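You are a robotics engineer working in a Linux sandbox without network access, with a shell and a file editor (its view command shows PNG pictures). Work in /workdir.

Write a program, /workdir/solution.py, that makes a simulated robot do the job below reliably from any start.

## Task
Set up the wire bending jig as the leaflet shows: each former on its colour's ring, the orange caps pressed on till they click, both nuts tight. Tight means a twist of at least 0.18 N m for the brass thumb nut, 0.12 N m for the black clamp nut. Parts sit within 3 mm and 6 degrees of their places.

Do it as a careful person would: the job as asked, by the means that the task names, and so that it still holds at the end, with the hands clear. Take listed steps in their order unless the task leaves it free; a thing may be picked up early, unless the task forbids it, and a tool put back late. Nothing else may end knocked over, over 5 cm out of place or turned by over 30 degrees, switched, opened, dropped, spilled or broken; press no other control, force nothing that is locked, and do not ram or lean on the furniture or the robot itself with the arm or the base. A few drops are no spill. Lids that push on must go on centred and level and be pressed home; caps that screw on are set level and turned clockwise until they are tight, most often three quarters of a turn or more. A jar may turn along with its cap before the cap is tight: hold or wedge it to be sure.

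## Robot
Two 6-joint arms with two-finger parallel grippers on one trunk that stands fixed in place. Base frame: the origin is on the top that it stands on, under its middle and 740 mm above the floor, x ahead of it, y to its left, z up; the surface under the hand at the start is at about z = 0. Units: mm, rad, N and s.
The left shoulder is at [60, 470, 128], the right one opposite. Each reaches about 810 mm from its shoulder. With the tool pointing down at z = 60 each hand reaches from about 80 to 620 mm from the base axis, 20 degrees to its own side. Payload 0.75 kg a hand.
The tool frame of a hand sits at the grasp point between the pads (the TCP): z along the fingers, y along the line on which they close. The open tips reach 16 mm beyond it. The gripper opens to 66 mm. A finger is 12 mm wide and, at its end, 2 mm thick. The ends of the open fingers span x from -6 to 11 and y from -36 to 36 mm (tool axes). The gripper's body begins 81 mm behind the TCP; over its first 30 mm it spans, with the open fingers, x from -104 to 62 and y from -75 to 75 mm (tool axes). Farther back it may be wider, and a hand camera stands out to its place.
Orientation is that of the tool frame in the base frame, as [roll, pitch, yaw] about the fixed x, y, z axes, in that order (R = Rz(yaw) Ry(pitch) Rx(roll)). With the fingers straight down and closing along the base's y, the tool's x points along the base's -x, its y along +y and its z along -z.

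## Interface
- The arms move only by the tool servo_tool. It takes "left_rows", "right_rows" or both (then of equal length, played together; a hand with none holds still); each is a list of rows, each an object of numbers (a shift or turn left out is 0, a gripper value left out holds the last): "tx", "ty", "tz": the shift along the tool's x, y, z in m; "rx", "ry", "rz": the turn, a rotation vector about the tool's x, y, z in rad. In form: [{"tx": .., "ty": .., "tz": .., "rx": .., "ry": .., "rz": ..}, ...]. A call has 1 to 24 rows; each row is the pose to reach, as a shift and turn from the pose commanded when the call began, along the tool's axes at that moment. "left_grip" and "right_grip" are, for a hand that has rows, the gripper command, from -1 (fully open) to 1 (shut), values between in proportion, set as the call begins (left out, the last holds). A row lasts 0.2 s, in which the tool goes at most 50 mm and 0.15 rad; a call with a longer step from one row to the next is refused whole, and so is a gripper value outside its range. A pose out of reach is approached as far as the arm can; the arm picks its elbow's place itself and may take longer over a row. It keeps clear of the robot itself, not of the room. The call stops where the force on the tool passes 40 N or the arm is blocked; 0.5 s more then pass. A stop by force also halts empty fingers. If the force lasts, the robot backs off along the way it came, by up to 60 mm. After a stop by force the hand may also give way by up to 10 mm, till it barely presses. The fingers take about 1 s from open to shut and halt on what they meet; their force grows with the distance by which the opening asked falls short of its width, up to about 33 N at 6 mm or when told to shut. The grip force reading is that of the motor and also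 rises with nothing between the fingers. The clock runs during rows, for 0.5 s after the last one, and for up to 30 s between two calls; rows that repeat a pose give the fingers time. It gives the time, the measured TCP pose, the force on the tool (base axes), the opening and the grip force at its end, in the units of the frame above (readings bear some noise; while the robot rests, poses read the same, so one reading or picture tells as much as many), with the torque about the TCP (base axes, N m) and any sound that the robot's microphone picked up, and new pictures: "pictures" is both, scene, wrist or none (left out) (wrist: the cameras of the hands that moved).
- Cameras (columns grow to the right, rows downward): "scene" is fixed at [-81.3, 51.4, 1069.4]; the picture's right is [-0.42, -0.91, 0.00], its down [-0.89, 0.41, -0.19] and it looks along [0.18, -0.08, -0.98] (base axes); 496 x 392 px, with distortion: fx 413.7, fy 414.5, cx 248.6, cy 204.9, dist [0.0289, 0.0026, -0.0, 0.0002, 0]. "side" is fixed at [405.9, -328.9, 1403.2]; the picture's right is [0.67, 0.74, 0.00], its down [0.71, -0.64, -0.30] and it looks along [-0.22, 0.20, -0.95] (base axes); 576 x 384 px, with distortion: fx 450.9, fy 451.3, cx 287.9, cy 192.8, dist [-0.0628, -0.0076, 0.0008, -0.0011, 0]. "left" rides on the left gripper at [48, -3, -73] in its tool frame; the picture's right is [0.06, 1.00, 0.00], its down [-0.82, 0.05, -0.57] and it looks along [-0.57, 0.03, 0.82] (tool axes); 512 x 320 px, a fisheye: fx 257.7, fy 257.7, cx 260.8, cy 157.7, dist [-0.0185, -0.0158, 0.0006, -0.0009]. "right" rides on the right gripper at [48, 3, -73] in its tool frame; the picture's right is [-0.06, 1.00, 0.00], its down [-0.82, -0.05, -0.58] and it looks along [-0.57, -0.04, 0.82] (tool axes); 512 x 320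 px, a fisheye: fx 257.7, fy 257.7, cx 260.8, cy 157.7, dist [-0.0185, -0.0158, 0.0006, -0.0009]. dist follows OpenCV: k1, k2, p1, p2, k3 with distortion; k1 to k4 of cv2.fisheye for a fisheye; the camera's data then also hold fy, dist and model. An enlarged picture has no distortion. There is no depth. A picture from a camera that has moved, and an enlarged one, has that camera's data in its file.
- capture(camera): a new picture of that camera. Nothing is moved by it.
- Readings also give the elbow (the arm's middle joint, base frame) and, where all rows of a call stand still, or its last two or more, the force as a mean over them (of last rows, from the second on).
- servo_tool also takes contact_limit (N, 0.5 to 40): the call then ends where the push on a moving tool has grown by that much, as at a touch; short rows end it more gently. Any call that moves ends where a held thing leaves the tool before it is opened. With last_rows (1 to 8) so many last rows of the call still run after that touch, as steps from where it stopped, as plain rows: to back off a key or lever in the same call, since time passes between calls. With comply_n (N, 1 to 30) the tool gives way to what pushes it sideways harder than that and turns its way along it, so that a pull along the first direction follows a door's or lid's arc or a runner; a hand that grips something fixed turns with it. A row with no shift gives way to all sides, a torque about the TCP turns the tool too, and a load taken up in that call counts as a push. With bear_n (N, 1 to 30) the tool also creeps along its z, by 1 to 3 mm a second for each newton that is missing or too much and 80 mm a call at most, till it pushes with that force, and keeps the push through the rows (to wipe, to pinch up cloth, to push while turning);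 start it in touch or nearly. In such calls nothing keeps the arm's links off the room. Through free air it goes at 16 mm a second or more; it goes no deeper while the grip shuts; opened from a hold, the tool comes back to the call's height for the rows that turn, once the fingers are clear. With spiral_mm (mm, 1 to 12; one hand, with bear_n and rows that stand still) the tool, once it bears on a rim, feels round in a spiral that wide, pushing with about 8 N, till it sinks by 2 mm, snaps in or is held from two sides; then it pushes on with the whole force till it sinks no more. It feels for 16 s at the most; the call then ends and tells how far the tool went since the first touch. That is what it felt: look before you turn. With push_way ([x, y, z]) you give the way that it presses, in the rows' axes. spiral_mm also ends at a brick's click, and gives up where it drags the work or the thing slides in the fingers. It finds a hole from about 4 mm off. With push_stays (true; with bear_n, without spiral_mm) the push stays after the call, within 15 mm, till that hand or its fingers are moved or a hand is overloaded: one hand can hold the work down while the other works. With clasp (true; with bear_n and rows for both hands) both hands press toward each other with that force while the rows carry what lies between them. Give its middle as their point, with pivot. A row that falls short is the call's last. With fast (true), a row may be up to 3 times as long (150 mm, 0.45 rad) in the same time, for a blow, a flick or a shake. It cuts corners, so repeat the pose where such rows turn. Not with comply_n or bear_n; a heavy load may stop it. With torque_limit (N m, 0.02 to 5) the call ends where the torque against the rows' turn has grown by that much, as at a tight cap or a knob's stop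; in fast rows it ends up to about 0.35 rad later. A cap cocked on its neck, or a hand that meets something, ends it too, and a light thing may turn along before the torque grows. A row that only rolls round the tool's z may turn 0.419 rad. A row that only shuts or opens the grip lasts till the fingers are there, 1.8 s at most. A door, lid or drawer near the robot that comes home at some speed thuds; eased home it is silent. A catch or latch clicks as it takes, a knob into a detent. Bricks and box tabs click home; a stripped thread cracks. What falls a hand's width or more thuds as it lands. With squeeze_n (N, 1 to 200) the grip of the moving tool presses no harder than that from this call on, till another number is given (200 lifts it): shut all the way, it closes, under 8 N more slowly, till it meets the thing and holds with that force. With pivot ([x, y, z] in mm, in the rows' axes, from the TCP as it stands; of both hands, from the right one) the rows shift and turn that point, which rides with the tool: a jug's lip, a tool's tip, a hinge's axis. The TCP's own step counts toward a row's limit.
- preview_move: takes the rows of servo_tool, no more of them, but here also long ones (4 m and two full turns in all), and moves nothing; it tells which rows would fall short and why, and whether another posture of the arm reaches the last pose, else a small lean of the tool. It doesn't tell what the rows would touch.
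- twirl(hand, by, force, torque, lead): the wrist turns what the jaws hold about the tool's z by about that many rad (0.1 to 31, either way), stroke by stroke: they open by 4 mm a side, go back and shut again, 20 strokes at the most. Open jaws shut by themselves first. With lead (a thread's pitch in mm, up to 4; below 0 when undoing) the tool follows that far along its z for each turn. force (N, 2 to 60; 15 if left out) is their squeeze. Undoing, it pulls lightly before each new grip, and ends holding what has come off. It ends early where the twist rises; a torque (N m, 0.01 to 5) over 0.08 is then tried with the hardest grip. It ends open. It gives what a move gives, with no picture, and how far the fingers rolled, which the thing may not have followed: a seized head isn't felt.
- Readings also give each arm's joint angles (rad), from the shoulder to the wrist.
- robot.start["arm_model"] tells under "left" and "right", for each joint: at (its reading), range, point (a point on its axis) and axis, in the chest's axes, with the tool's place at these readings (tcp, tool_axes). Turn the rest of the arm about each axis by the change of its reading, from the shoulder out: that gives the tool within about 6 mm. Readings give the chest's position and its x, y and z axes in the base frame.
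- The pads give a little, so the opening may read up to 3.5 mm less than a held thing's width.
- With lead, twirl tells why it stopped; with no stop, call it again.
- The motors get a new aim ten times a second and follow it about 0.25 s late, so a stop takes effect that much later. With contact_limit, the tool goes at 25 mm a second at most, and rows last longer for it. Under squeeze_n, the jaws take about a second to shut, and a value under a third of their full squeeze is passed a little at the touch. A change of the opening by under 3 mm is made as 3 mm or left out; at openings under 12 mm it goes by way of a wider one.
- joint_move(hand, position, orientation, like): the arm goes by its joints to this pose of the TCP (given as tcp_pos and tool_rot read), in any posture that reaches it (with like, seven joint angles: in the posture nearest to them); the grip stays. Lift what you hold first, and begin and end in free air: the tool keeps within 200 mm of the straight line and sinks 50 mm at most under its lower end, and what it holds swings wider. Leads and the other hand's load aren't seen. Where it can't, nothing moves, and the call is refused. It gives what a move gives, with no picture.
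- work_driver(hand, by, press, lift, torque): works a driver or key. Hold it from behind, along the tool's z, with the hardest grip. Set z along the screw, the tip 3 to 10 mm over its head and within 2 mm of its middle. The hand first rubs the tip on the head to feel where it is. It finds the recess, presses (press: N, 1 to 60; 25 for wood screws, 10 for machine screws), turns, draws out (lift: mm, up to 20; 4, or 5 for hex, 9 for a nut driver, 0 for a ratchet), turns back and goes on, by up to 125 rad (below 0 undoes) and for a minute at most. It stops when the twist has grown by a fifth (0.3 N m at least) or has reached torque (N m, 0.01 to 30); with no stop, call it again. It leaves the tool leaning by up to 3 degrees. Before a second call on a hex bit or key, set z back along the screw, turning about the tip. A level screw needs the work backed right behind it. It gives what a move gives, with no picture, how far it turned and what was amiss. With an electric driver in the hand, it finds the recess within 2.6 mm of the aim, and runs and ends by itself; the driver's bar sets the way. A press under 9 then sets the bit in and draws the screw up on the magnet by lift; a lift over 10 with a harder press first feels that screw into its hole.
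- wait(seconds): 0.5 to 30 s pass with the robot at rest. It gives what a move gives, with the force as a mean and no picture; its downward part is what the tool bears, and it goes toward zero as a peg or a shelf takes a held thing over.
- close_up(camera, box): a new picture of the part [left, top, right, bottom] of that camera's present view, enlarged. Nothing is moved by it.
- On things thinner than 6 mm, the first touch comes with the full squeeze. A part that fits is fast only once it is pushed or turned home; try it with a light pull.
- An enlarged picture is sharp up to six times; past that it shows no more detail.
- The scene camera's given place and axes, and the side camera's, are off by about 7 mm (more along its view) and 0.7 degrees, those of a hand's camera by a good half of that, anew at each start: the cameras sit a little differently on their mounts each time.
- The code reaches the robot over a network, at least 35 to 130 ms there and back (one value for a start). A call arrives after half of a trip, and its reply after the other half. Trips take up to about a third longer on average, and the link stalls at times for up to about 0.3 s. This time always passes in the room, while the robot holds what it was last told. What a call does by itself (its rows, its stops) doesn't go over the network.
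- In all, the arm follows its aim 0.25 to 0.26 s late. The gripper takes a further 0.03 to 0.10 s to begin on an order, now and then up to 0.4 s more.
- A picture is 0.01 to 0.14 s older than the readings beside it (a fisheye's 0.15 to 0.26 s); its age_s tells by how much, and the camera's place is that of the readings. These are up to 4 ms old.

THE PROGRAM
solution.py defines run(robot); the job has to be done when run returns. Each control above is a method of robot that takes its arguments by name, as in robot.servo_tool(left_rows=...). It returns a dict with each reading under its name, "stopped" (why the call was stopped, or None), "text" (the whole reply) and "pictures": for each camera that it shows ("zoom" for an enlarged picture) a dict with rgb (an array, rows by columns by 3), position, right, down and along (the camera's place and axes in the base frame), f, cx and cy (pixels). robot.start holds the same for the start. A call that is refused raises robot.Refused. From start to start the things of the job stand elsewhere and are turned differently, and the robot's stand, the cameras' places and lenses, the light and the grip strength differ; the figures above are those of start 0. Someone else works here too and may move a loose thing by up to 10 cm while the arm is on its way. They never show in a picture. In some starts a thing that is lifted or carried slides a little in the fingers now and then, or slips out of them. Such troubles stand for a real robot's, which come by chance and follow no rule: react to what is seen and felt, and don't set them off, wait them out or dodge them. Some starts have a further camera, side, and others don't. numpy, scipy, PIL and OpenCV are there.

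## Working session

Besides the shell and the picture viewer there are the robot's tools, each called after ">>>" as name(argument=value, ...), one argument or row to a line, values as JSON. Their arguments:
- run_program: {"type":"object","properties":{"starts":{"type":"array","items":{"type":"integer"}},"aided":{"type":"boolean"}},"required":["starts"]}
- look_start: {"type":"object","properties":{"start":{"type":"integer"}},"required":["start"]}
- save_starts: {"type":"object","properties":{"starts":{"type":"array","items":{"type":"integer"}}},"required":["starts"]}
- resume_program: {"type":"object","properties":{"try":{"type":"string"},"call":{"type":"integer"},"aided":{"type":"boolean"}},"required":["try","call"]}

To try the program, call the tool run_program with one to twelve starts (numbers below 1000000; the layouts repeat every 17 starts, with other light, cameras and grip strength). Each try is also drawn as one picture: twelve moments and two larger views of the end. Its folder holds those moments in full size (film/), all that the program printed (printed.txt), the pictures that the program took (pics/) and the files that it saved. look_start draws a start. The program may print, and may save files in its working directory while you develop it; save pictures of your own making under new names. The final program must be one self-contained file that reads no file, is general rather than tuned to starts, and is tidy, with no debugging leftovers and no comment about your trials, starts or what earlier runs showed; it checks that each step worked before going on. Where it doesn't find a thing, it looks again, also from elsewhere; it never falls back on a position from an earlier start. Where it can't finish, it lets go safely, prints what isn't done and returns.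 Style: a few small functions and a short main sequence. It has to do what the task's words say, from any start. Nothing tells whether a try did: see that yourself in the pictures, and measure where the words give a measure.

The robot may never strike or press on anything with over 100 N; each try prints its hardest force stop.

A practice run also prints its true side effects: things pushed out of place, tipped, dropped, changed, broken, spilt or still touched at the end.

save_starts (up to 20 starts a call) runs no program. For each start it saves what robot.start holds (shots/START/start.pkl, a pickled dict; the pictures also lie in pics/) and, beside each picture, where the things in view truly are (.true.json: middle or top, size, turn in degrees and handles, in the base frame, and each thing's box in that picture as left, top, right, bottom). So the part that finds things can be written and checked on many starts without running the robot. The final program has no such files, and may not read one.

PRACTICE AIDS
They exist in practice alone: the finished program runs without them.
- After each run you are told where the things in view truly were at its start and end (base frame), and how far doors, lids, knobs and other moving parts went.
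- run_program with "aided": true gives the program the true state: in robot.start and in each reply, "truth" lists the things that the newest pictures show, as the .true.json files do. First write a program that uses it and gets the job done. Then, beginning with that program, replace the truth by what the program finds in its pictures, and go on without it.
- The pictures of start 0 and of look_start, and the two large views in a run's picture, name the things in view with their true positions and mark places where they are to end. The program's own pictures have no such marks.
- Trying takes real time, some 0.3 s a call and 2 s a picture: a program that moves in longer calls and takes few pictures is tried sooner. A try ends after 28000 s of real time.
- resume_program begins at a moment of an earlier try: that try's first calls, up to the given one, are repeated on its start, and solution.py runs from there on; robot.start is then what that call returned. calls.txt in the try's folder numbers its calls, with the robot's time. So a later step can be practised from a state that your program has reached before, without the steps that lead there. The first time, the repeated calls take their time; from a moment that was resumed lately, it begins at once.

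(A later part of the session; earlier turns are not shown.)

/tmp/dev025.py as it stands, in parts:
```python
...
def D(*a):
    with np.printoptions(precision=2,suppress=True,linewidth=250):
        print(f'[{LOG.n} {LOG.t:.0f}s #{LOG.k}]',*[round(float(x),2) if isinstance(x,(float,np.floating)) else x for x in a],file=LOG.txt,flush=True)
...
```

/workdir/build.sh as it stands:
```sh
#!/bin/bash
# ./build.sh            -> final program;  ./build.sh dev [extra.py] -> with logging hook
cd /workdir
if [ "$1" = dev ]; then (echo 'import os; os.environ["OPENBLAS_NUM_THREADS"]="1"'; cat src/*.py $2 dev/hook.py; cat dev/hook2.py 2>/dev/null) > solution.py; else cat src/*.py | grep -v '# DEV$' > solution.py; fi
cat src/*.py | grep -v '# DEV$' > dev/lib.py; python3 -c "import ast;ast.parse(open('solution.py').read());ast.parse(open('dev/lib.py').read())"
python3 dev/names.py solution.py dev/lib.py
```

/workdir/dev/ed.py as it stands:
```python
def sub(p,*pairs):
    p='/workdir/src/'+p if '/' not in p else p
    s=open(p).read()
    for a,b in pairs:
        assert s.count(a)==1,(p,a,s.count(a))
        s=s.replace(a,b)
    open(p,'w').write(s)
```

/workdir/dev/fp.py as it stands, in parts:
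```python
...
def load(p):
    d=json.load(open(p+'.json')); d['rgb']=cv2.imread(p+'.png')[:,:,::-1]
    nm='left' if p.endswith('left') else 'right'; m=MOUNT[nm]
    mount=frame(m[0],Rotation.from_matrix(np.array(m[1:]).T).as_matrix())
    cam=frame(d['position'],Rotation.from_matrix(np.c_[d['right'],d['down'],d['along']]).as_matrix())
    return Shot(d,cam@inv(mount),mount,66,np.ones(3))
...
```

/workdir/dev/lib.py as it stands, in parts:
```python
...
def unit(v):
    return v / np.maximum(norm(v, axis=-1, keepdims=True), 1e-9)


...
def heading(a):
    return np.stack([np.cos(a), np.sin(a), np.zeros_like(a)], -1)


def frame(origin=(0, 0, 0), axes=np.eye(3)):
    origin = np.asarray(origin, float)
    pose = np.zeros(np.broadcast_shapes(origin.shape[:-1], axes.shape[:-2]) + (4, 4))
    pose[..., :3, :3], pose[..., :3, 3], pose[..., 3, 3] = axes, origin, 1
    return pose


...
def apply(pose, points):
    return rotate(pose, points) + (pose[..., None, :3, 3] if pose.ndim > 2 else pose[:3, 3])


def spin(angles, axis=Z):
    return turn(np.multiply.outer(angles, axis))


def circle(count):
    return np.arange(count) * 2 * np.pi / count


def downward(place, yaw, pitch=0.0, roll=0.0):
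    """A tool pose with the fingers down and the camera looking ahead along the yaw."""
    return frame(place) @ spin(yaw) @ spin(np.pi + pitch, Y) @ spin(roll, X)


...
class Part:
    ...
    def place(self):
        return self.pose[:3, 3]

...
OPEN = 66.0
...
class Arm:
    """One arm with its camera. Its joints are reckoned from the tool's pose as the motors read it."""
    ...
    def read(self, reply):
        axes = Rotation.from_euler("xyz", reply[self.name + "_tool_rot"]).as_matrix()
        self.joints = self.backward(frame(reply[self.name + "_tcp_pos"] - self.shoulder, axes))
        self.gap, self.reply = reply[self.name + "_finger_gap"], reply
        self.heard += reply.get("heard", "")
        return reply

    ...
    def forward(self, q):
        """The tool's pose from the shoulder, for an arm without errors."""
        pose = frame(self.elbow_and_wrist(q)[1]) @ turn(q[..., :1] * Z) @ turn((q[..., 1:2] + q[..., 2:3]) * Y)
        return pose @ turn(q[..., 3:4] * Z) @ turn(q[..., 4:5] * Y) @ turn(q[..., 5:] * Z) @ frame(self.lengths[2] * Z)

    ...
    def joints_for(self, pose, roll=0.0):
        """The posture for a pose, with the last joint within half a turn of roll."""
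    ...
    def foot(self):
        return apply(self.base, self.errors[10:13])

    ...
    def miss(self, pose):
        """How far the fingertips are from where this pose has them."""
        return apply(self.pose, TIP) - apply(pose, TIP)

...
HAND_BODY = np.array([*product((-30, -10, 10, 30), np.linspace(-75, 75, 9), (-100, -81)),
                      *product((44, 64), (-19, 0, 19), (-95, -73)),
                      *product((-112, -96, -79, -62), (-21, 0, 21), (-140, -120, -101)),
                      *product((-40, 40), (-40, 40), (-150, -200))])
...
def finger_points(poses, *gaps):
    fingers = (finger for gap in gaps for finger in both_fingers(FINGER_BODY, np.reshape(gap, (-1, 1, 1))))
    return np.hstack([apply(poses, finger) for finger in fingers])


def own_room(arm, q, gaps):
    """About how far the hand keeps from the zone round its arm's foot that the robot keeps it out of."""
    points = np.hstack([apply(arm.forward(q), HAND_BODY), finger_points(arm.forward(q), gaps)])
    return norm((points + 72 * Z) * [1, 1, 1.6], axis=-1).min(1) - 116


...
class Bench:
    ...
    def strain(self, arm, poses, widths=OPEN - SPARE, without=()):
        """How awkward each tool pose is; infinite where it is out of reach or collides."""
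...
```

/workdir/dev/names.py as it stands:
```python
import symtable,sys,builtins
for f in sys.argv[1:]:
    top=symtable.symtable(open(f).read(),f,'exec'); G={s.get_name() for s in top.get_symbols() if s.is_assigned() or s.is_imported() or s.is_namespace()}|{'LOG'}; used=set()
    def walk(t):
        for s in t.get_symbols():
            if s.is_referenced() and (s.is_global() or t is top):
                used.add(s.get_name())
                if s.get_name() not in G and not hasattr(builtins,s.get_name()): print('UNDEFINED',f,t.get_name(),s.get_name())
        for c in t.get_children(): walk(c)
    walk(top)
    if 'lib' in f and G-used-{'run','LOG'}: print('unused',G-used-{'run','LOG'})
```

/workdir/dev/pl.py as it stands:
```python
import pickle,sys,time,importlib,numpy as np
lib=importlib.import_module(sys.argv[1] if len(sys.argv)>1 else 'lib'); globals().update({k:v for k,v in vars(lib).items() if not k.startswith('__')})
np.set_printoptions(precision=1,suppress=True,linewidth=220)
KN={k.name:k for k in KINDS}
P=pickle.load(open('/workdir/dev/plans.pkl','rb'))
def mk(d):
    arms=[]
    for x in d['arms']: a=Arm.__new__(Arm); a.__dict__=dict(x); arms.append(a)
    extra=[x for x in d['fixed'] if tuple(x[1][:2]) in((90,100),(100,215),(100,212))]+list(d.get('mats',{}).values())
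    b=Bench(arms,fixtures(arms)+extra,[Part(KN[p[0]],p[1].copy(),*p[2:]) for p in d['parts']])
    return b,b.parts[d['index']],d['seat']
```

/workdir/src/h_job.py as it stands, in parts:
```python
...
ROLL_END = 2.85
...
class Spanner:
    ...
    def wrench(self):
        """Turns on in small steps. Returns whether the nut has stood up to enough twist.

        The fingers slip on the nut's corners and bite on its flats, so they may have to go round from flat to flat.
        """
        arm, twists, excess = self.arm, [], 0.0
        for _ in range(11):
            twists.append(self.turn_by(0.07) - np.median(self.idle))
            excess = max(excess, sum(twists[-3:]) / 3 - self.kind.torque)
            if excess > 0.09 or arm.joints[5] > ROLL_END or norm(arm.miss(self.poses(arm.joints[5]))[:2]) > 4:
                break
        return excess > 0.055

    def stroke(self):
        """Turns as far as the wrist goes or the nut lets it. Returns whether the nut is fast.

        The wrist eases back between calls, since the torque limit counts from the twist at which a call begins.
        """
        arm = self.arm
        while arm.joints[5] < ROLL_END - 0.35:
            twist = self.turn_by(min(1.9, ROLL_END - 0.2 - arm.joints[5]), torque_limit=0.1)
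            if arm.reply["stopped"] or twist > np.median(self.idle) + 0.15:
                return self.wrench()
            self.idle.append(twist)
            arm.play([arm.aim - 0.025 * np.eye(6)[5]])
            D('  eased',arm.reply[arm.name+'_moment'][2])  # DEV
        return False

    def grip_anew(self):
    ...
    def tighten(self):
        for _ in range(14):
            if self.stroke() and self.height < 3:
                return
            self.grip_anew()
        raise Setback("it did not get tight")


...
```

```bash
cd /workdir && cat > solution.py <<'E'
def run(robot):
    def show(r):
        print({k: (v.tolist() if hasattr(v, "tolist") else v) for k, v in r.items() if k.startswith("left") or k == "stopped"})
    show(robot.start)
    robot.capture(camera="scene")
    robot.capture(camera="left")
    show(robot.wait(seconds=1))
    for g in (0.2, -1):
        show(robot.servo_tool(left_rows=[{"tx": 0}] * 4, left_grip=g))
E
cat src/g_find.py
```

```text
# ---------------------------------------------------------------- searching the bench

MAT_AREA = (-45, 45, 135), (215, 320, 425)


def viewpoints(bench, arm, place, ahead, height, yaws=circle(24)):
    """Tool poses, upright or leaning outward, that have a place that far ahead of them, and the strain of each."""
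    upright = downward([*place[:2], height] - ahead * heading(yaws), yaws)
    outward = frame(place) @ spin(0.5, unit(np.cross(Z, place - arm.foot))) @ frame(-place)
    poses = np.concatenate([upright, outward @ upright])
    return poses, bench.strain(arm, poses) + 0.2 * norm(arm.joints_for(poses) - arm.joints, axis=1)


def nearest_arm(bench, place):
    return take_turn(bench, min(bench.arms, key=lambda arm: norm(arm.foot[:2] - place[:2])))


def overlap(a, b):
    return norm((a.place - b.place)[:2]) < 0.75 * (a.kind.half[:2].min() + b.kind.half[:2].min())


def sightings(bench, shots, low, high, kinds):
    """All that looks like a loose part in this area, best first."""
    grid = table_grid(low, high, 2.5, 0)
    ground = bench.ground(grid)
    free = ndimage.binary_erosion(np.isfinite(ground), iterations=2, border_value=1)
    seen = [Part(kind, *glimpse(kind, shots, place, bench.grounds(place))) for kind in kinds
            for place in likely_places(kind, shots, grid, free, ndimage.binary_erosion(ground == 0))]
    return sorted((part for part in seen if part.score > 0.12), key=lambda part: -part.score)


def overview(bench, places):
    """Whole views down onto these places."""
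    for place in places:
        arm = nearest_arm(bench, place)
        poses, strain = viewpoints(bench, arm, place, 25, 150)
        if np.isfinite(strain.min()):
            bench.move(arm, poses[strain.argmin()], OPEN)
            yield arm.look()


def note_parts(bench, shots, places, kinds):
    """Renews what is known of the loose parts round these places."""
    bench.parts = [part for part in bench.parts
                   if part.placed or norm((places - part.place)[:, :2], axis=1).min() > 80]
    bench.hints = []
    missing = {kind: len(kind.seats) - sum(part.kind is kind for part in bench.parts) for kind in kinds}
    low, high = places.min(0)[:2] - 100, places.max(0)[:2] + 100
    for part in sightings(bench, shots, low, high, [kind for kind in kinds if shots and missing[kind] > 0]):
        if not any(overlap(part, other) for other in bench.parts + bench.hints):
            (bench.parts if missing[part.kind] > 0 else bench.hints).append(part)
            missing[part.kind] -= 1


def rows_of(xs, ys, side=LEFT):
    """Places on a grid to one side of the plate, in a to-and-fro order."""
    return np.array([(x, side * y, 0.0) for k, y in enumerate(ys) for x in xs[::(-1) ** k]])


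def survey_mat(bench, side):
    """Notes where the mat on one side lies, and the parts on and round it."""
    places = rows_of(*MAT_AREA, side)
    shots = list(overview(bench, places))
    mat = spot_off_table(shots, places.min(0)[:2] - 20, places.max(0)[:2] + 20, MAT_HEIGHT, MAT_HALF)
    bench.fixed.append(box(mat, *MAT_HALF, MAT_HEIGHT))
    note_parts(bench, shots, places, [kind for kind in KINDS if kind.side == side])


def search_areas(side, last):
    """Ever wider sets of places to look at, beginning near where the part was last."""
    if last is not None:
        yield last * [1, 1, 0] + rows_of((-55, 55), (-55, 55))
    yield rows_of(*MAT_AREA, side)
    yield rows_of((-140, -45, 45, 135), (110, 0, -110), side)
    yield rows_of((220, 305), (310, 420, 530), side)
    yield np.vstack([rows_of((115, 0), (530,), side), rows_of((-145,), (320, 215), side)])
    yield rows_of(*MAT_AREA, -side)
    yield rows_of((-80, 0, 90, 170), (180, 270, 370, 460), side)


def close_views(bench, part):
    """Enlarged views of a part from two sides."""
    arm = nearest_arm(bench, part.place)
    poses, strain = viewpoints(bench, arm, part.place, 45, np.clip(part.place[2] + 55, 80, 120))
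    rolls = arm.joints_for(poses)[:, 5]
    pairs = 1.2 * strain[:, None] + strain + 3 * (abs(rolls[:, None] - rolls) - 1.8) ** 2
    for k in np.unravel_index(pairs.argmin(), pairs.shape) if np.isfinite(pairs.min()) else ():
        bench.move(arm, poses[k], OPEN)
        yield arm.look(part.place, 2 * norm(part.kind.half) + 45)


def merit(part):
    """How far a close match can be trusted. Straight edges can pass for a roller that stands aslant."""
    return part.score - 0.1 * (part.kind is ROLLER and 0.2 < part.pose[2, 2] < 0.7)


def inspect(bench, part):
    """Looks closely at a sighted part. Returns what best matches the views, however poorly.

    A part that was laid on its side keeps its top at the end where it was.
    """
    shots, rivals = list(close_views(bench, part)), [Part(part.kind, part.pose)]
    grounds, bottom = bench.grounds(part.place), part.points[:, 2].min()
    grounds = [*grounds, bottom] if part.inspected and bottom > max(grounds) + 3 else grounds
    for place in part.place + np.vstack([0 * X, 10 * heading(circle(6))]):
        if shots and max(map(merit, rivals)) < 0.35:
            rivals += [Part(kind, *locate(kind, shots, place, grounds), True)
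                       for kind in KINDS if kind.colour == part.kind.colour]
    found = max(rivals, key=merit)
    if part.inspected and found.pose[:2, 2] @ part.pose[:2, 2] < -0.8:
        found.pose = found.pose @ spin(np.pi, X)
    return found


def candidates(bench, kind):
    """Close looks at all that may be a loose part of this kind: first what is known, then ever farther afield."""
    areas = last = None
    while True:
        known = [part for part in bench.parts + bench.hints if not part.placed
                 and (part.kind is kind or part.kind.colour == kind.colour and not part.inspected)]
        if known:
            part = max(known, key=lambda part: part.score + (part.kind is kind))
            found, last = inspect(bench, part), part.place if last is None else last
            (bench.parts if part in bench.parts else bench.hints).remove(part)
            yield found
            continue
        areas = areas or search_areas(kind.side, last)
        places = next(areas, None)
        if places is None:
            return
        note_parts(bench, list(overview(bench, places)), places, KINDS)


def accept(bench, part):
    bench.parts = [other for other in bench.parts if other.placed or not overlap(part, other)] + [part]
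    return part


def find(bench, kind):
    """A loose part of this kind, or None. A doubtful match has to do if the whole bench shows no better."""
    best = Part(kind, np.eye(4))
    for part in candidates(bench, kind):
        if merit(part) > 0.27 and accept(bench, part).kind is kind:
            return part
        if part.kind is kind:
            best = max(best, part, key=merit)
    return accept(bench, best) if merit(best) > 0.22 else None
```

>>> resume_program(
  try="031_start130",
  call=551,
)

```text
start 130: the program ran to its end; ended at 1179 s after 5 calls; force stops 0; side effects: none; picture: runs/032_start130/film.png
truly, at the start (base frame, mm): wire jig plate middle [230.0, -5.0, 35.0], turned -90.0 degrees; gold wire spool middle [265.0, 396.0, 25.0], turned -13.0 degrees; brown brake disc middle [320.0, 297.0, 15.0], turned -90.0 degrees; steel roller middle [378.0, 390.0, 7.0], turned -81.0 degrees; steel roller middle [371.0, 251.0, 12.0], turned 62.0 degrees; steel roller middle [349.0, 192.0, 7.0], turned -146.0 degrees; red former middle [320.0, -253.0, 20.0], turned -90.0 degrees; yellow former middle [270.0, -436.0, 10.0], turned -70.0 degrees; green former middle [378.0, -396.0, 10.0], turned -122.0 degrees; blue former middle [373.0, -291.0, 10.0], turned 28.0 degrees; purple former middle [345.0, -197.0, 10.0], turned 32.0 degrees; slotted wire guide middle [181.0, -447.0, 7.0], turned 0.0 degrees; brass thumb nut middle [371.0, 302.0, 10.0], turned -14.0 degrees; orange axle cap middle [210.0, 365.0, 18.0], turned -90.0 degrees; orange axle cap middle [164.0, 402.0, 9.0], turned -101.0 degrees; orange axle cap middle [210.0, 245.0, 18.0], turned -90.0 degrees
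truly, at the end (base frame, mm): wire jig plate middle [230.0, -5.0, 35.0], turned -90.0 degrees; gold wire spool middle [265.0, 396.0, 25.0], turned -13.0 degrees; brown brake disc middle [320.0, 297.0, 15.0], turned -90.0 degrees; steel roller middle [254.0, 4.0, 23.0], turned 114.0 degrees; steel roller middle [254.0, 53.0, 23.0], turned -78.0 degrees; steel roller middle [214.0, 29.0, 23.0], turned -48.0 degrees; red former middle [320.0, -253.0, 20.0], turned -90.0 degrees; yellow former middle [270.0, -436.0, 10.0], turned -70.0 degrees; green former middle [378.0, -396.0, 10.0], turned -122.0 degrees; blue former middle [373.0, -291.0, 10.0], turned 28.0 degrees; purple former middle [345.0, -197.0, 10.0], turned 32.0 degrees; slotted wire guide middle [190.0, 93.0, 32.0], turned -90.0 degrees; brass thumb nut middle [371.0, 302.0, 10.0], turned -14.0 degrees; orange axle cap middle [214.0, 29.0, 38.0], turned -94.0 degrees; orange axle cap middle [164.0, 402.0, 9.0], turned -101.0 degrees; orange axle cap middle [254.0, 3.0, 38.0], turned 119.0 degrees
{'stopped': None, 'left_tcp_pos': [163.7, 394.6, 88.2], 'left_tool_rot': [2.841, -0.389, 2.88], 'left_ft_force': [-2.3, 1.8, -0.8], 'left_moment': [-0.08, -0.07, 0.0], 'left_finger_gap': 65.7, 'left_gripper_force': 0.1, 'left_joint angles': [0.763, -0.293, 0.0, 2.456, -0.086, 1.459, 0.471], 'left_elbow': [39.1, 490.0, 432.2], "left joints allow a turn about the tool's z of": [0.349, -1.571]}
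{'stopped': None, 'left_tcp_pos': [163.7, 394.5, 88.3], 'left_tool_rot': [2.841, -0.389, 2.88], 'left_ft_force': [-1.9, 1.8, -0.5], 'left_mean force': [-1.96, 1.76, -0.17], 'left_moment': [-0.05, -0.04, -0.01], 'left_finger_gap': 65.7, 'left_gripper_force': 0.1, 'left_joint angles': [0.763, -0.293, 0.0, 2.456, -0.086, 1.459, 0.471], 'left_elbow': [39.1, 490.0, 432.2]}
{'stopped': None, 'left_tcp_pos': [165.1, 398.1, 90.7], 'left_tool_rot': [2.817, -0.393, 2.883], 'left_ft_force': [-0.8, 4.0, 8.7], 'left_mean force': [-0.72, 4.38, 7.18], 'left_moment': [0.35, 0.02, -0.03], 'left_finger_gap': 27.7, 'left_gripper_force': 2.6, 'left_joint angles': [0.761, -0.293, 0.0, 2.454, -0.105, 1.475, 0.475], 'left_elbow': [39.1, 490.0, 432.2], "left joints allow a turn about the tool's z of": [0.349, -0.873]}
{'stopped': None, 'left_tcp_pos': [163.8, 392.0, 89.7], 'left_tool_rot': [2.845, -0.387, 2.877], 'left_ft_force': [-1.5, -1.6, 0.7], 'left_mean force': [-0.74, -1.06, 3.51], 'left_moment': [0.06, 0.08, 0.15], 'left_finger_gap': 65.7, 'left_gripper_force': 0.0, 'left_joint angles': [0.771, -0.293, 0.0, 2.45, -0.082, 1.463, 0.475], 'left_elbow': [38.9, 491.0, 432.0], "left joints allow a turn about the tool's z of": [0.349, -1.571]}
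```

```bash
cd /workdir && ./build.sh && ls runs/032_start130/pics runs/032_start130/film && python - <<'E'
from PIL import Image
import glob
fs=sorted(glob.glob('/workdir/runs/032_start130/pics/*.png'))
print(fs)
ims=[Image.open(f).convert('RGB') for f in fs if 'scene' in f][-1:]+[Image.open(f).convert('RGB') for f in fs if 'left' in f][-1:]+[Image.open(sorted(glob.glob('/workdir/runs/032_start130/film/*.png'))[-1]).convert('RGB')]
W=Image.new('RGB',(sum(i.width for i in ims),400));x=0
for i in ims: W.paste(i,(x,0)); x+=i.width
W=W.point(lambda v:int(255*(v/255)**0.6))
W.save('/workdir/dev/v.png')
E
cd dev && python - <<'E'
import pickle,glob,numpy as np
from lib import *
f=sorted(glob.glob('/workdir/shots/*/start.pkl'))[0]
class R: start=pickle.load(open(f,'rb'))
arm=Arm(R,'left')
q=np.array([[0.763,-0.293,2.456,-0.086,1.459,0.471]])
print(arm.forward(q)[0,:3,3]+arm.shoulder)
for g in (66,50,40,28,15): print(g,own_room(arm,q,g))
P=apply(arm.forward(q),HAND_BODY)[0]; d=norm((P+72*Z)*[1,1,1.6],axis=-1)-116; k=d.argsort()[:3]; print(HAND_BODY[k],d[k],P[k]+128*Z, norm(P[k,:2],axis=1))
r=norm(P[:,:2],axis=1); k=r.argsort()[:6]; print(HAND_BODY[k],r[k],P[k]+128*Z)
for g in (66,28):
    P=finger_points(arm.forward(q),g)[0]; r=norm(P[:,:2],axis=1); k=r.argsort()[:8]; print(g,np.c_[r[k],P[k,2]+128].round())
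E
```

```text
runs/032_start130/film:
00_0s.png
01_40s.png
02_83s.png
03_124s.png
04_184s.png
05_271s.png
06_435s.png
07_609s.png
08_810s.png
09_949s.png
10_1109s.png
11_1179s.png

runs/032_start130/pics:
609_scene.json
609_scene.png
610_left.json
610_left.png
['/workdir/runs/032_start130/pics/609_scene.png', '/workdir/runs/032_start130/pics/610_left.png']
[121.58574022 505.20597515  76.81090392]
66 [-47.49808883]
50 [-51.34467959]
40 [-53.28825925]
28 [-55.09516271]
15 [-56.34981419]
[[ 44.   19.  -73. ]
 [ 44.    0.  -73. ]
 [ 10.   37.5 -81. ]] [57.47372671 60.64287483 63.1702858 ] [[ 35.27342464  69.21523975 152.94185185]
 [ 42.05029383  52.24185554 158.1359131 ]
 [ 61.23486812  96.95407988 142.04184264]] [ 77.68503008  67.06294566 114.67258904]
[[ 64. -19. -73.]
 [ 64.   0. -73.]
 [ 64. -19. -95.]
 [ 44. -19. -73.]
 [ 64.   0. -95.]
 [ 64.  19. -73.]] [43.43283462 53.24282176 53.60855805 60.23252376 63.43687953 66.71752746] [[ 30.9615196   30.45973453 170.92568599]
 [ 24.1846504   47.43311875 165.73162474]
 [ 36.9795651   38.81223082 190.36839501]
 [ 48.82716303  35.26847132 163.32997435]
 [ 30.2026959   55.78561503 185.17433376]
 [ 17.40778121  64.40650296 160.53756349]]
66 [[ 62.  97.]
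 [ 62.  88.]
 [ 62. 110.]
 [ 62.  81.]
 [ 62.  75.]
 [ 62. 126.]
 [ 63.  75.]
 [ 63. 142.]]
28 [[ 57.  69.]
 [ 57.  70.]
 [ 57.  76.]
 [ 58.  83.]
 [ 58.  76.]
 [ 59.  92.]
 [ 60. 104.]
 [ 60.  84.]]
```

View /workdir/dev/v.png

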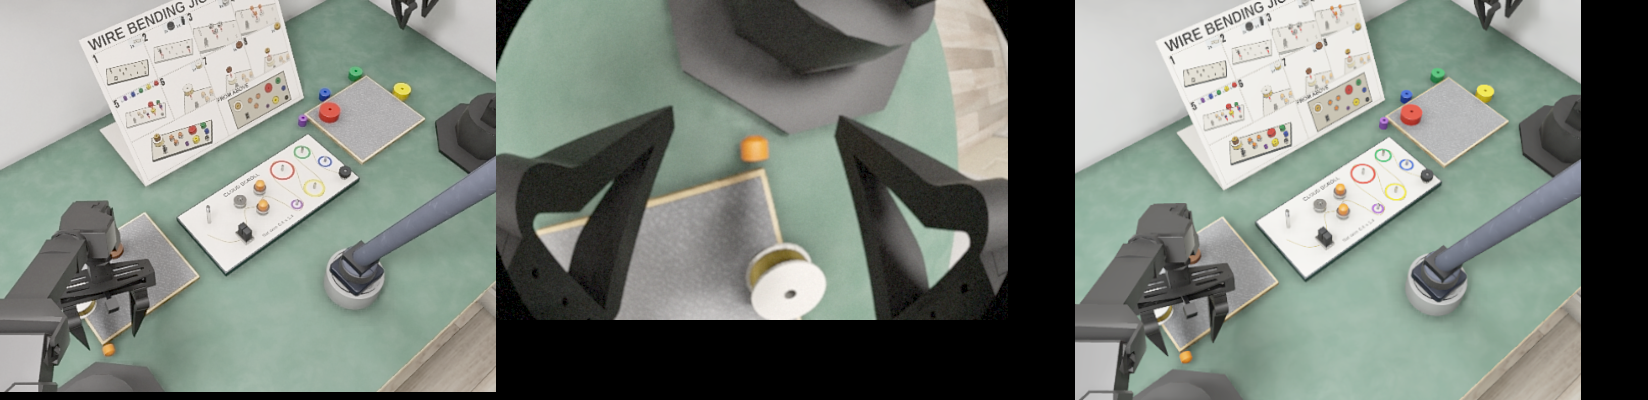

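```bash
cd /workdir && cmp solution.py dev/solution_031.py && cd dev && python - <<'E'
import pickle,glob,numpy as np
from lib import *
f=sorted(glob.glob('/workdir/shots/*/start.pkl'))[0]
class R: start=pickle.load(open(f,'rb'))
arm=Arm(R,'left')
for pos,rot in (([163.7,394.6,88.2],[2.841,-0.389,2.88]),([165.1,398.1,90.7],[2.817,-0.393,2.883])):
    arm.read({'left_tcp_pos':np.array(pos),'left_tool_rot':rot,'left_finger_gap':66})
    q=arm.joints[None]; print(q.round(2),arm.shoulder)
    for g in (66,50,40,28,15): print(g,own_room(arm,q,g))
    P=apply(arm.forward(q),HAND_BODY)[0]; d=norm((P+72*Z)*[1,1,1.6],axis=-1)-116; k=d.argsort()[:3]; print(np.c_[HAND_BODY[k],d[k],P[k,2]+128,norm(P[k,:2],axis=1)].round())
    r=norm(P[:,:2],axis=1); k=r.argsort()[:4]; print(np.c_[HAND_BODY[k],r[k],P[k,2]+128].round())
    for g in (66,28):
        P=finger_points(arm.forward(q),g)[0]; r=norm(P[:,:2],axis=1); k=r.argsort()[:8]; print(g,np.c_[r[k],P[k,2]+128].round().tolist())
E
```

```text
[[-0.76 -0.1   2.26  0.09  1.46 -0.47]] [ 60.2 470.1 127.9]
66 [4.82639085]
50 [3.52409938]
40 [3.00836995]
28 [2.69750685]
15 [2.69692373]
[[ 44. -19. -73. 103. 164. 134.]
 [ 44.   0. -73. 105. 170. 125.]
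 [ 64. -19. -73. 105. 172. 121.]]
[[ 64.  19. -73. 102. 182.]
 [ 64.   0. -73. 110. 177.]
 [ 64.  19. -95. 112. 202.]
 [ 44.  19. -73. 118. 175.]]
66 [[111.0, 86.0], [111.0, 86.0], [111.0, 92.0], [112.0, 99.0], [112.0, 93.0], [113.0, 109.0], [113.0, 100.0], [114.0, 121.0]]
28 [[112.0, 81.0], [112.0, 81.0], [113.0, 87.0], [113.0, 88.0], [113.0, 94.0], [114.0, 95.0], [114.0, 103.0], [115.0, 105.0]]
[[-0.76 -0.1   2.26  0.1   1.48 -0.48]] [ 60.2 470.1 127.9]
66 [7.40107871]
50 [5.56178133]
40 [4.70405108]
28 [3.97935595]
15 [3.57566566]
[[ 44. -19. -73. 105. 166. 133.]
 [ 64. -19. -73. 107. 174. 119.]
 [ 44.   0. -73. 107. 172. 125.]]
[[ 64.  19. -73. 102. 185.]
 [ 64.   0. -73. 109. 179.]
 [ 64.  19. -95. 112. 204.]
 [ 44.  19. -73. 118. 177.]]
66 [[111.0, 89.0], [111.0, 90.0], [112.0, 96.0], [112.0, 103.0], [112.0, 96.0], [113.0, 112.0], [114.0, 104.0], [114.0, 124.0]]
28 [[111.0, 84.0], [111.0, 84.0], [112.0, 90.0], [112.0, 91.0], [113.0, 97.0], [114.0, 98.0], [114.0, 106.0], [115.0, 108.0]]
```

```bash
cd /workdir/dev && python - <<'E'
from ed import sub
sub('g_find.py',('''    """Tool poses, upright or leaning outward, that have a place that far ahead of them, and the strain of each."""
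''','''    """Tool poses, upright or leaning outward, that have a place that far ahead of them, and the strain of each.

    Those that would brush the arm's own foot are raised clear of it.
    """
'''),('''    poses = np.concatenate([upright, outward @ upright])
    return poses, bench.strain(arm, poses) + 0.2 * norm(arm.joints_for(poses) - arm.joints, axis=1)
''','''    poses, lifts = np.concatenate([upright, outward @ upright]), 0
    for _ in range(10):
        lift = 5 * (own_room(arm, arm.joints_for(poses), OPEN / 2) < 25)
        poses, lifts = frame(np.outer(lift, Z)) @ poses, lifts + lift
    return poses, bench.strain(arm, poses) + 0.03 * lifts + 0.2 * norm(arm.joints_for(poses) - arm.joints, axis=1)
'''))
sub('h_job.py',('''Returns whether the nut has stood up to enough twist.''','''Returns the twist that the nut has stood up to.'''),
('''        arm, twists, excess = self.arm, [], 0.0
''','''        arm, twists, twist = self.arm, [], 0.0
'''),
('''            excess = max(excess, sum(twists[-3:]) / 3 - self.kind.torque)
            if excess > 0.09 or arm.joints[5] > ROLL_END or norm(arm.miss(self.poses(arm.joints[5]))[:2]) > 4:
                break
        return excess > 0.055
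''','''            twist, astray = max(twist, sum(twists[-3:]) / 3), norm(arm.miss(self.poses(arm.joints[5]))[:2]) > 4
            if twist > self.kind.torque + 0.09 or arm.joints[5] > ROLL_END or astray:
                break
        return twist
'''),
('''Returns whether the nut is fast.''','''Returns the twist, or 0 if the nut still runs free.'''),
('''            D('  eased',arm.reply[arm.name+'_moment'][2])  # DEV
        return False
''','''            D('  eased',arm.reply[arm.name+'_moment'][2])  # DEV
        return 0.0
'''),
('''            if self.stroke() and self.height < 3:
                return
''','''            twist = self.stroke()
            if twist > self.kind.torque + 0.055 and self.height < 3:
                print(f"The {self.kind.name} is tight at {twist:.2f} N m.")
                return
'''))
E
cd .. && ./build.sh && cat src/f_start.py && head -30 dev/pl2.py && grep -n "viewpoints" src/*.py
```

```text
# ---------------------------------------------------------------- getting to know the bench

PLATE_VIEWS = [(-20, 90, 115, 0, 0, 0), (-20, 100, 125, 0.1, 0.45, 0), (-20, 110, 120, 0.7, -0.3, 0.3),
               (15, 110, 125, 1.5, 0, -0.4), (10, 110, 125, 2.7, 0, 0), (0, 200, 130, 1.6, 0.35, 0),
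               (20, 275, 165, 1.5, 0, 0), (90, 330, 130, 1.8, 0, 0)]


def park(bench, arm):
    if norm(arm.pose[:3, 3] - arm.berth) > 40:
        bench.move(arm, downward(arm.berth, 0.0), OPEN)


def take_turn(bench, arm):
    """Gets the other arm out of this one's way."""
    park(bench, bench.arms[arm is bench.arms[0]])
    return arm


def find_plate(bench, arm):
    """Ties the arm's frame to the plate, looking from several places if need be."""
    for x, y in ((290, 70), (250, 150), (330, 0), (220, 20)):
        bench.move(arm, arm.drawn_in(downward([x, arm.side * y - 40, 200], -0.3 * arm.side, 0.3)), OPEN)
        shot = arm.look()
        plate = spot_plate(shot)
        shot.pose = inv(plate) @ shot.pose
        covariance = track_plate(shot, (25, 25, 15, 15, 8, 4, 3, 2, 2), 30)
        if covariance is not None:
            arm.base, arm.white = inv(plate) @ arm.base, sheet_colour(shot)
            arm.learn(shot.tool, covariance)
            return
    raise Setback("the jig plate was not found")


def find_mount(bench, arm):
    """Measures how the camera sits on the hand, with the white sheet behind the fingertips."""
    for x, y in ((-35, 50), (-45, 20), (-25, 70)):
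        bench.move(arm, arm.drawn_in(downward([x, arm.side * y, 120], 0.0)), 56)
        shots = [arm.look(apply(arm.pose, TIP), 90)]
        arm.grip(24)
        shots.append(arm.look(apply(arm.pose, TIP), 90))
        mount = fit_mount(shots)
        if mount is not None:
            arm.views = [(q, pose @ arm.mount @ inv(mount), weights) for q, pose, weights in arm.views]
            arm.mount = mount
            return
    raise Setback(f"the {arm.name} fingertips were not seen")


def calibrate(bench, arm):
    """Shows the arm the plate from many postures, so that it learns its errors."""
    find_plate(bench, arm)
    find_mount(bench, arm)
    shots = []
    for x, y, z, yaw, pitch, roll in PLATE_VIEWS:
        bench.move(arm, arm.drawn_in(downward([x, arm.side * y, z], -arm.side * yaw, pitch, arm.side * roll)), OPEN)
        shot = arm.look()
        covariance = track_plate(shot, (20, 12, 8, 4, 3, 2, 2)[2 * (len(shots) > 2):], 10)
        if covariance is not None:
            arm.learn(shot.tool, covariance)
            shots.append(shot)
    if len(shots) < 5:
        raise Setback(f"the {arm.name} camera saw too little of the plate")
    return shots


def spot_off_table(shots, low, high, height, half):
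    """The pose of a rectangle of this size that lies on the green table."""
    grid = table_grid(low, high, 2, height)
    view, _ = from_above(shots, [0.5 - shot.likeness(TABLE_COLOUR) for shot in shots], grid)
    return spot(view, grid, half, range(-14, 15))


def get_to_know(bench):
    """Calibrates both arms and notes what stands fixed, the leaning leaflet included."""
    shots = [shot for arm in bench.arms for shot in calibrate(bench, take_turn(bench, arm))]
    foot = spot_off_table(shots, (110, -320), (290, 320), 0, (10, 210))
    leaflet = box(foot @ frame(-10 * X) @ turn(0.5 * Y) @ frame([100, 0, 150]), 100, 215, 160)
    bench.fixed = [*fixtures(bench.arms), leaflet]


from pl import *
import os
new=hasattr(Journey,'toll')
rng=np.random.default_rng(1); keys=[k for k in P if k[3]<3]; sl=slice(*eval(sys.argv[2])) if len(sys.argv)>2 else slice(None)
for key in keys[sl]:
    run,n,d=P[key]; b,part,seat=mk(d); toll=3; log=[]; t0=time.time(); rng=np.random.default_rng(n)
    if abs(part.place[0]+135)<20 and abs(part.place[1])<160: continue
    for go in range(7):
        j=Journey(b,part,seat,*([toll]*new)); g=j.grasps([])
        if not g: log.append('NOWAY'); break
        arm,hold,pose=g[0]; part.pose=pose; goal=j.goal(arm,hold); w=part.kind.width(hold)
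        lift=frame((min(b.grounds(part.place))-part.points[:,2].min())*(go>0)*Z)
        s=b.strain(arm,np.array([lift@pose@hold,goal@hold]),w,[part])
        log.append(f"{arm.name[0]}{s[0]:.1f}/{s[1]:.1f}"+('' if j.on_pin(goal) else f"({goal[0,3]:.0f},{goal[1,3]:.0f})"+'-^'[int(goal[2,2]>.9)]))
        if j.on_pin(goal): break
        part.pose=frame(goal[:3,3]+rng.normal(0,1.2,3)-Z)@turn(rng.normal(0,1,3)*[.02,.02,.06]*([1,1,1] if goal[2,2]<.9 else Z))@frame(axes=goal[:3,:3]); toll*=1.4
    else: log.append('LOOP')
    print(key[0],key[1][:6],key[3],part.place[:2].round().astype(int),*log,f'{time.time()-t0:.0f}s',flush=True)
src/g_find.py:6:def viewpoints(bench, arm, place, ahead, height, yaws=circle(24)):
src/g_find.py:42:        poses, strain = viewpoints(bench, arm, place, 25, 150)
src/g_find.py:90:    poses, strain = viewpoints(bench, arm, part.place, 45, np.clip(part.place[2] + 55, 80, 120))
```

```bash
cd /workdir/dev && cat > vp.py <<'E'
from pl import *
import lib
def old(bench, arm, place, ahead, height, yaws=circle(24)):
    upright = downward([*place[:2], height] - ahead * heading(yaws), yaws)
    outward = frame(place) @ spin(0.5, unit(np.cross(Z, place - arm.foot))) @ frame(-place)
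    poses = np.concatenate([upright, outward @ upright])
    return poses, bench.strain(arm, poses) + 0.2 * norm(arm.joints_for(poses) - arm.joints, axis=1)
def pick(f,b,arm,part):
    poses, strain = f(b, arm, part.place, 45, np.clip(part.place[2] + 55, 80, 120))
    rolls = arm.joints_for(poses)[:, 5]
    pairs = 1.2 * strain[:, None] + strain + 3 * (abs(rolls[:, None] - rolls) - 1.8) ** 2
    k=list(np.unravel_index(pairs.argmin(), pairs.shape)); p=poses[k]
    return p,own_room(arm,arm.joints_for(p),33).round(),own_room(arm,arm.joints_for(p),66).round(),p[:,2,3].round(),round(abs(np.diff(rolls[k])[0]),1),norm((p@arm.mount)[:,:3,3]-part.place,axis=1).round(),round(pairs.min(),1)
n=c=0; seen=set()
for key in P:
    run,_,d=P[key]; b,part,seat=mk(d); arm=min(b.arms,key=lambda a:norm(a.foot[:2]-part.place[:2])); r=norm(arm.foot[:2]-part.place[:2]); n+=1
    if r>215: continue
    o,w=pick(old,b,arm,part),pick(viewpoints,b,arm,part)
    if not np.allclose(o[0],w[0]):
        c+=1
        if round(r/3) in seen: continue
        seen.add(round(r/3)); print(key[0],key[1][:6],round(r),*o[1:],'->',*w[1:])
print(n,c)
E
timeout 500 python vp.py 027 2>&1 | tail -30
```

```text
Traceback (most recent call last):
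  File "/workdir/dev/vp.py", line 1, in <module>
    from pl import *
  File "/workdir/dev/pl.py", line 2, in <module>
    lib=importlib.import_module(sys.argv[1] if len(sys.argv)>1 else 'lib'); globals().update({k:v for k,v in vars(lib).items() if not k.startswith('__')})
ModuleNotFoundError: No module named '027'
```

```bash
cd /workdir/dev && timeout 550 python vp.py lib 2>&1 | tail -30
```

```text
1 black  126 [62. 17.] [58.  6.] [52. 76.] 1.2 [167. 167.] 4.6 -> [45. 29.] [36. 32.] [ 60. 127.] 1.9 [167. 201.] 3.0
1 steel  121 [27. 67.] [15. 67.] [69. 50.] 1.2 [173. 173.] 4.2 -> [62. 28.] [58. 25.] [ 51. 119.] 1.7 [173. 204.] 3.4
11 orange 123 [52.  4.] [41.  7.] [58. 91.] 1.9 [170. 170.] 3.2 -> [52. 26.] [41. 28.] [ 58. 121.] 1.9 [170. 199.] 2.9
0 steel  137 [59. 12.] [48. 14.] [58. 91.] 1.9 [169. 169.] 2.4 -> [59. 27.] [48. 30.] [ 58. 111.] 1.9 [169. 189.] 2.5
9 slotte 156 [49. 25.] [40. 19.] [80. 89.] 1.7 [176. 176.] 1.9 -> [49. 28.] [40. 22.] [80. 94.] 1.7 [176. 181.] 1.9
8 steel  150 [20. 53.] [22. 42.] [92. 67.] 1.7 [175. 175.] 2.0 -> [53. 27.] [42. 29.] [ 67. 102.] 1.7 [175. 185.] 2.2
0 steel  135 [58. 11.] [47. 13.] [58. 91.] 1.9 [171. 171.] 2.4 -> [58. 27.] [47. 30.] [ 58. 111.] 1.9 [171. 191.] 2.5
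14 orange 153 [24. 53.] [27. 41.] [93. 70.] 1.7 [174. 174.] 1.8 -> [27. 53.] [30. 41.] [98. 70.] 1.7 [179. 174.] 2.0
346 9
```

```bash
cd /workdir && ./build.sh && cp solution.py dev/solution_033.py && awk 'length>120' solution.py | wc -l && grep -c "DEV\|LOG\b" solution.py
```

```text
0
0
```

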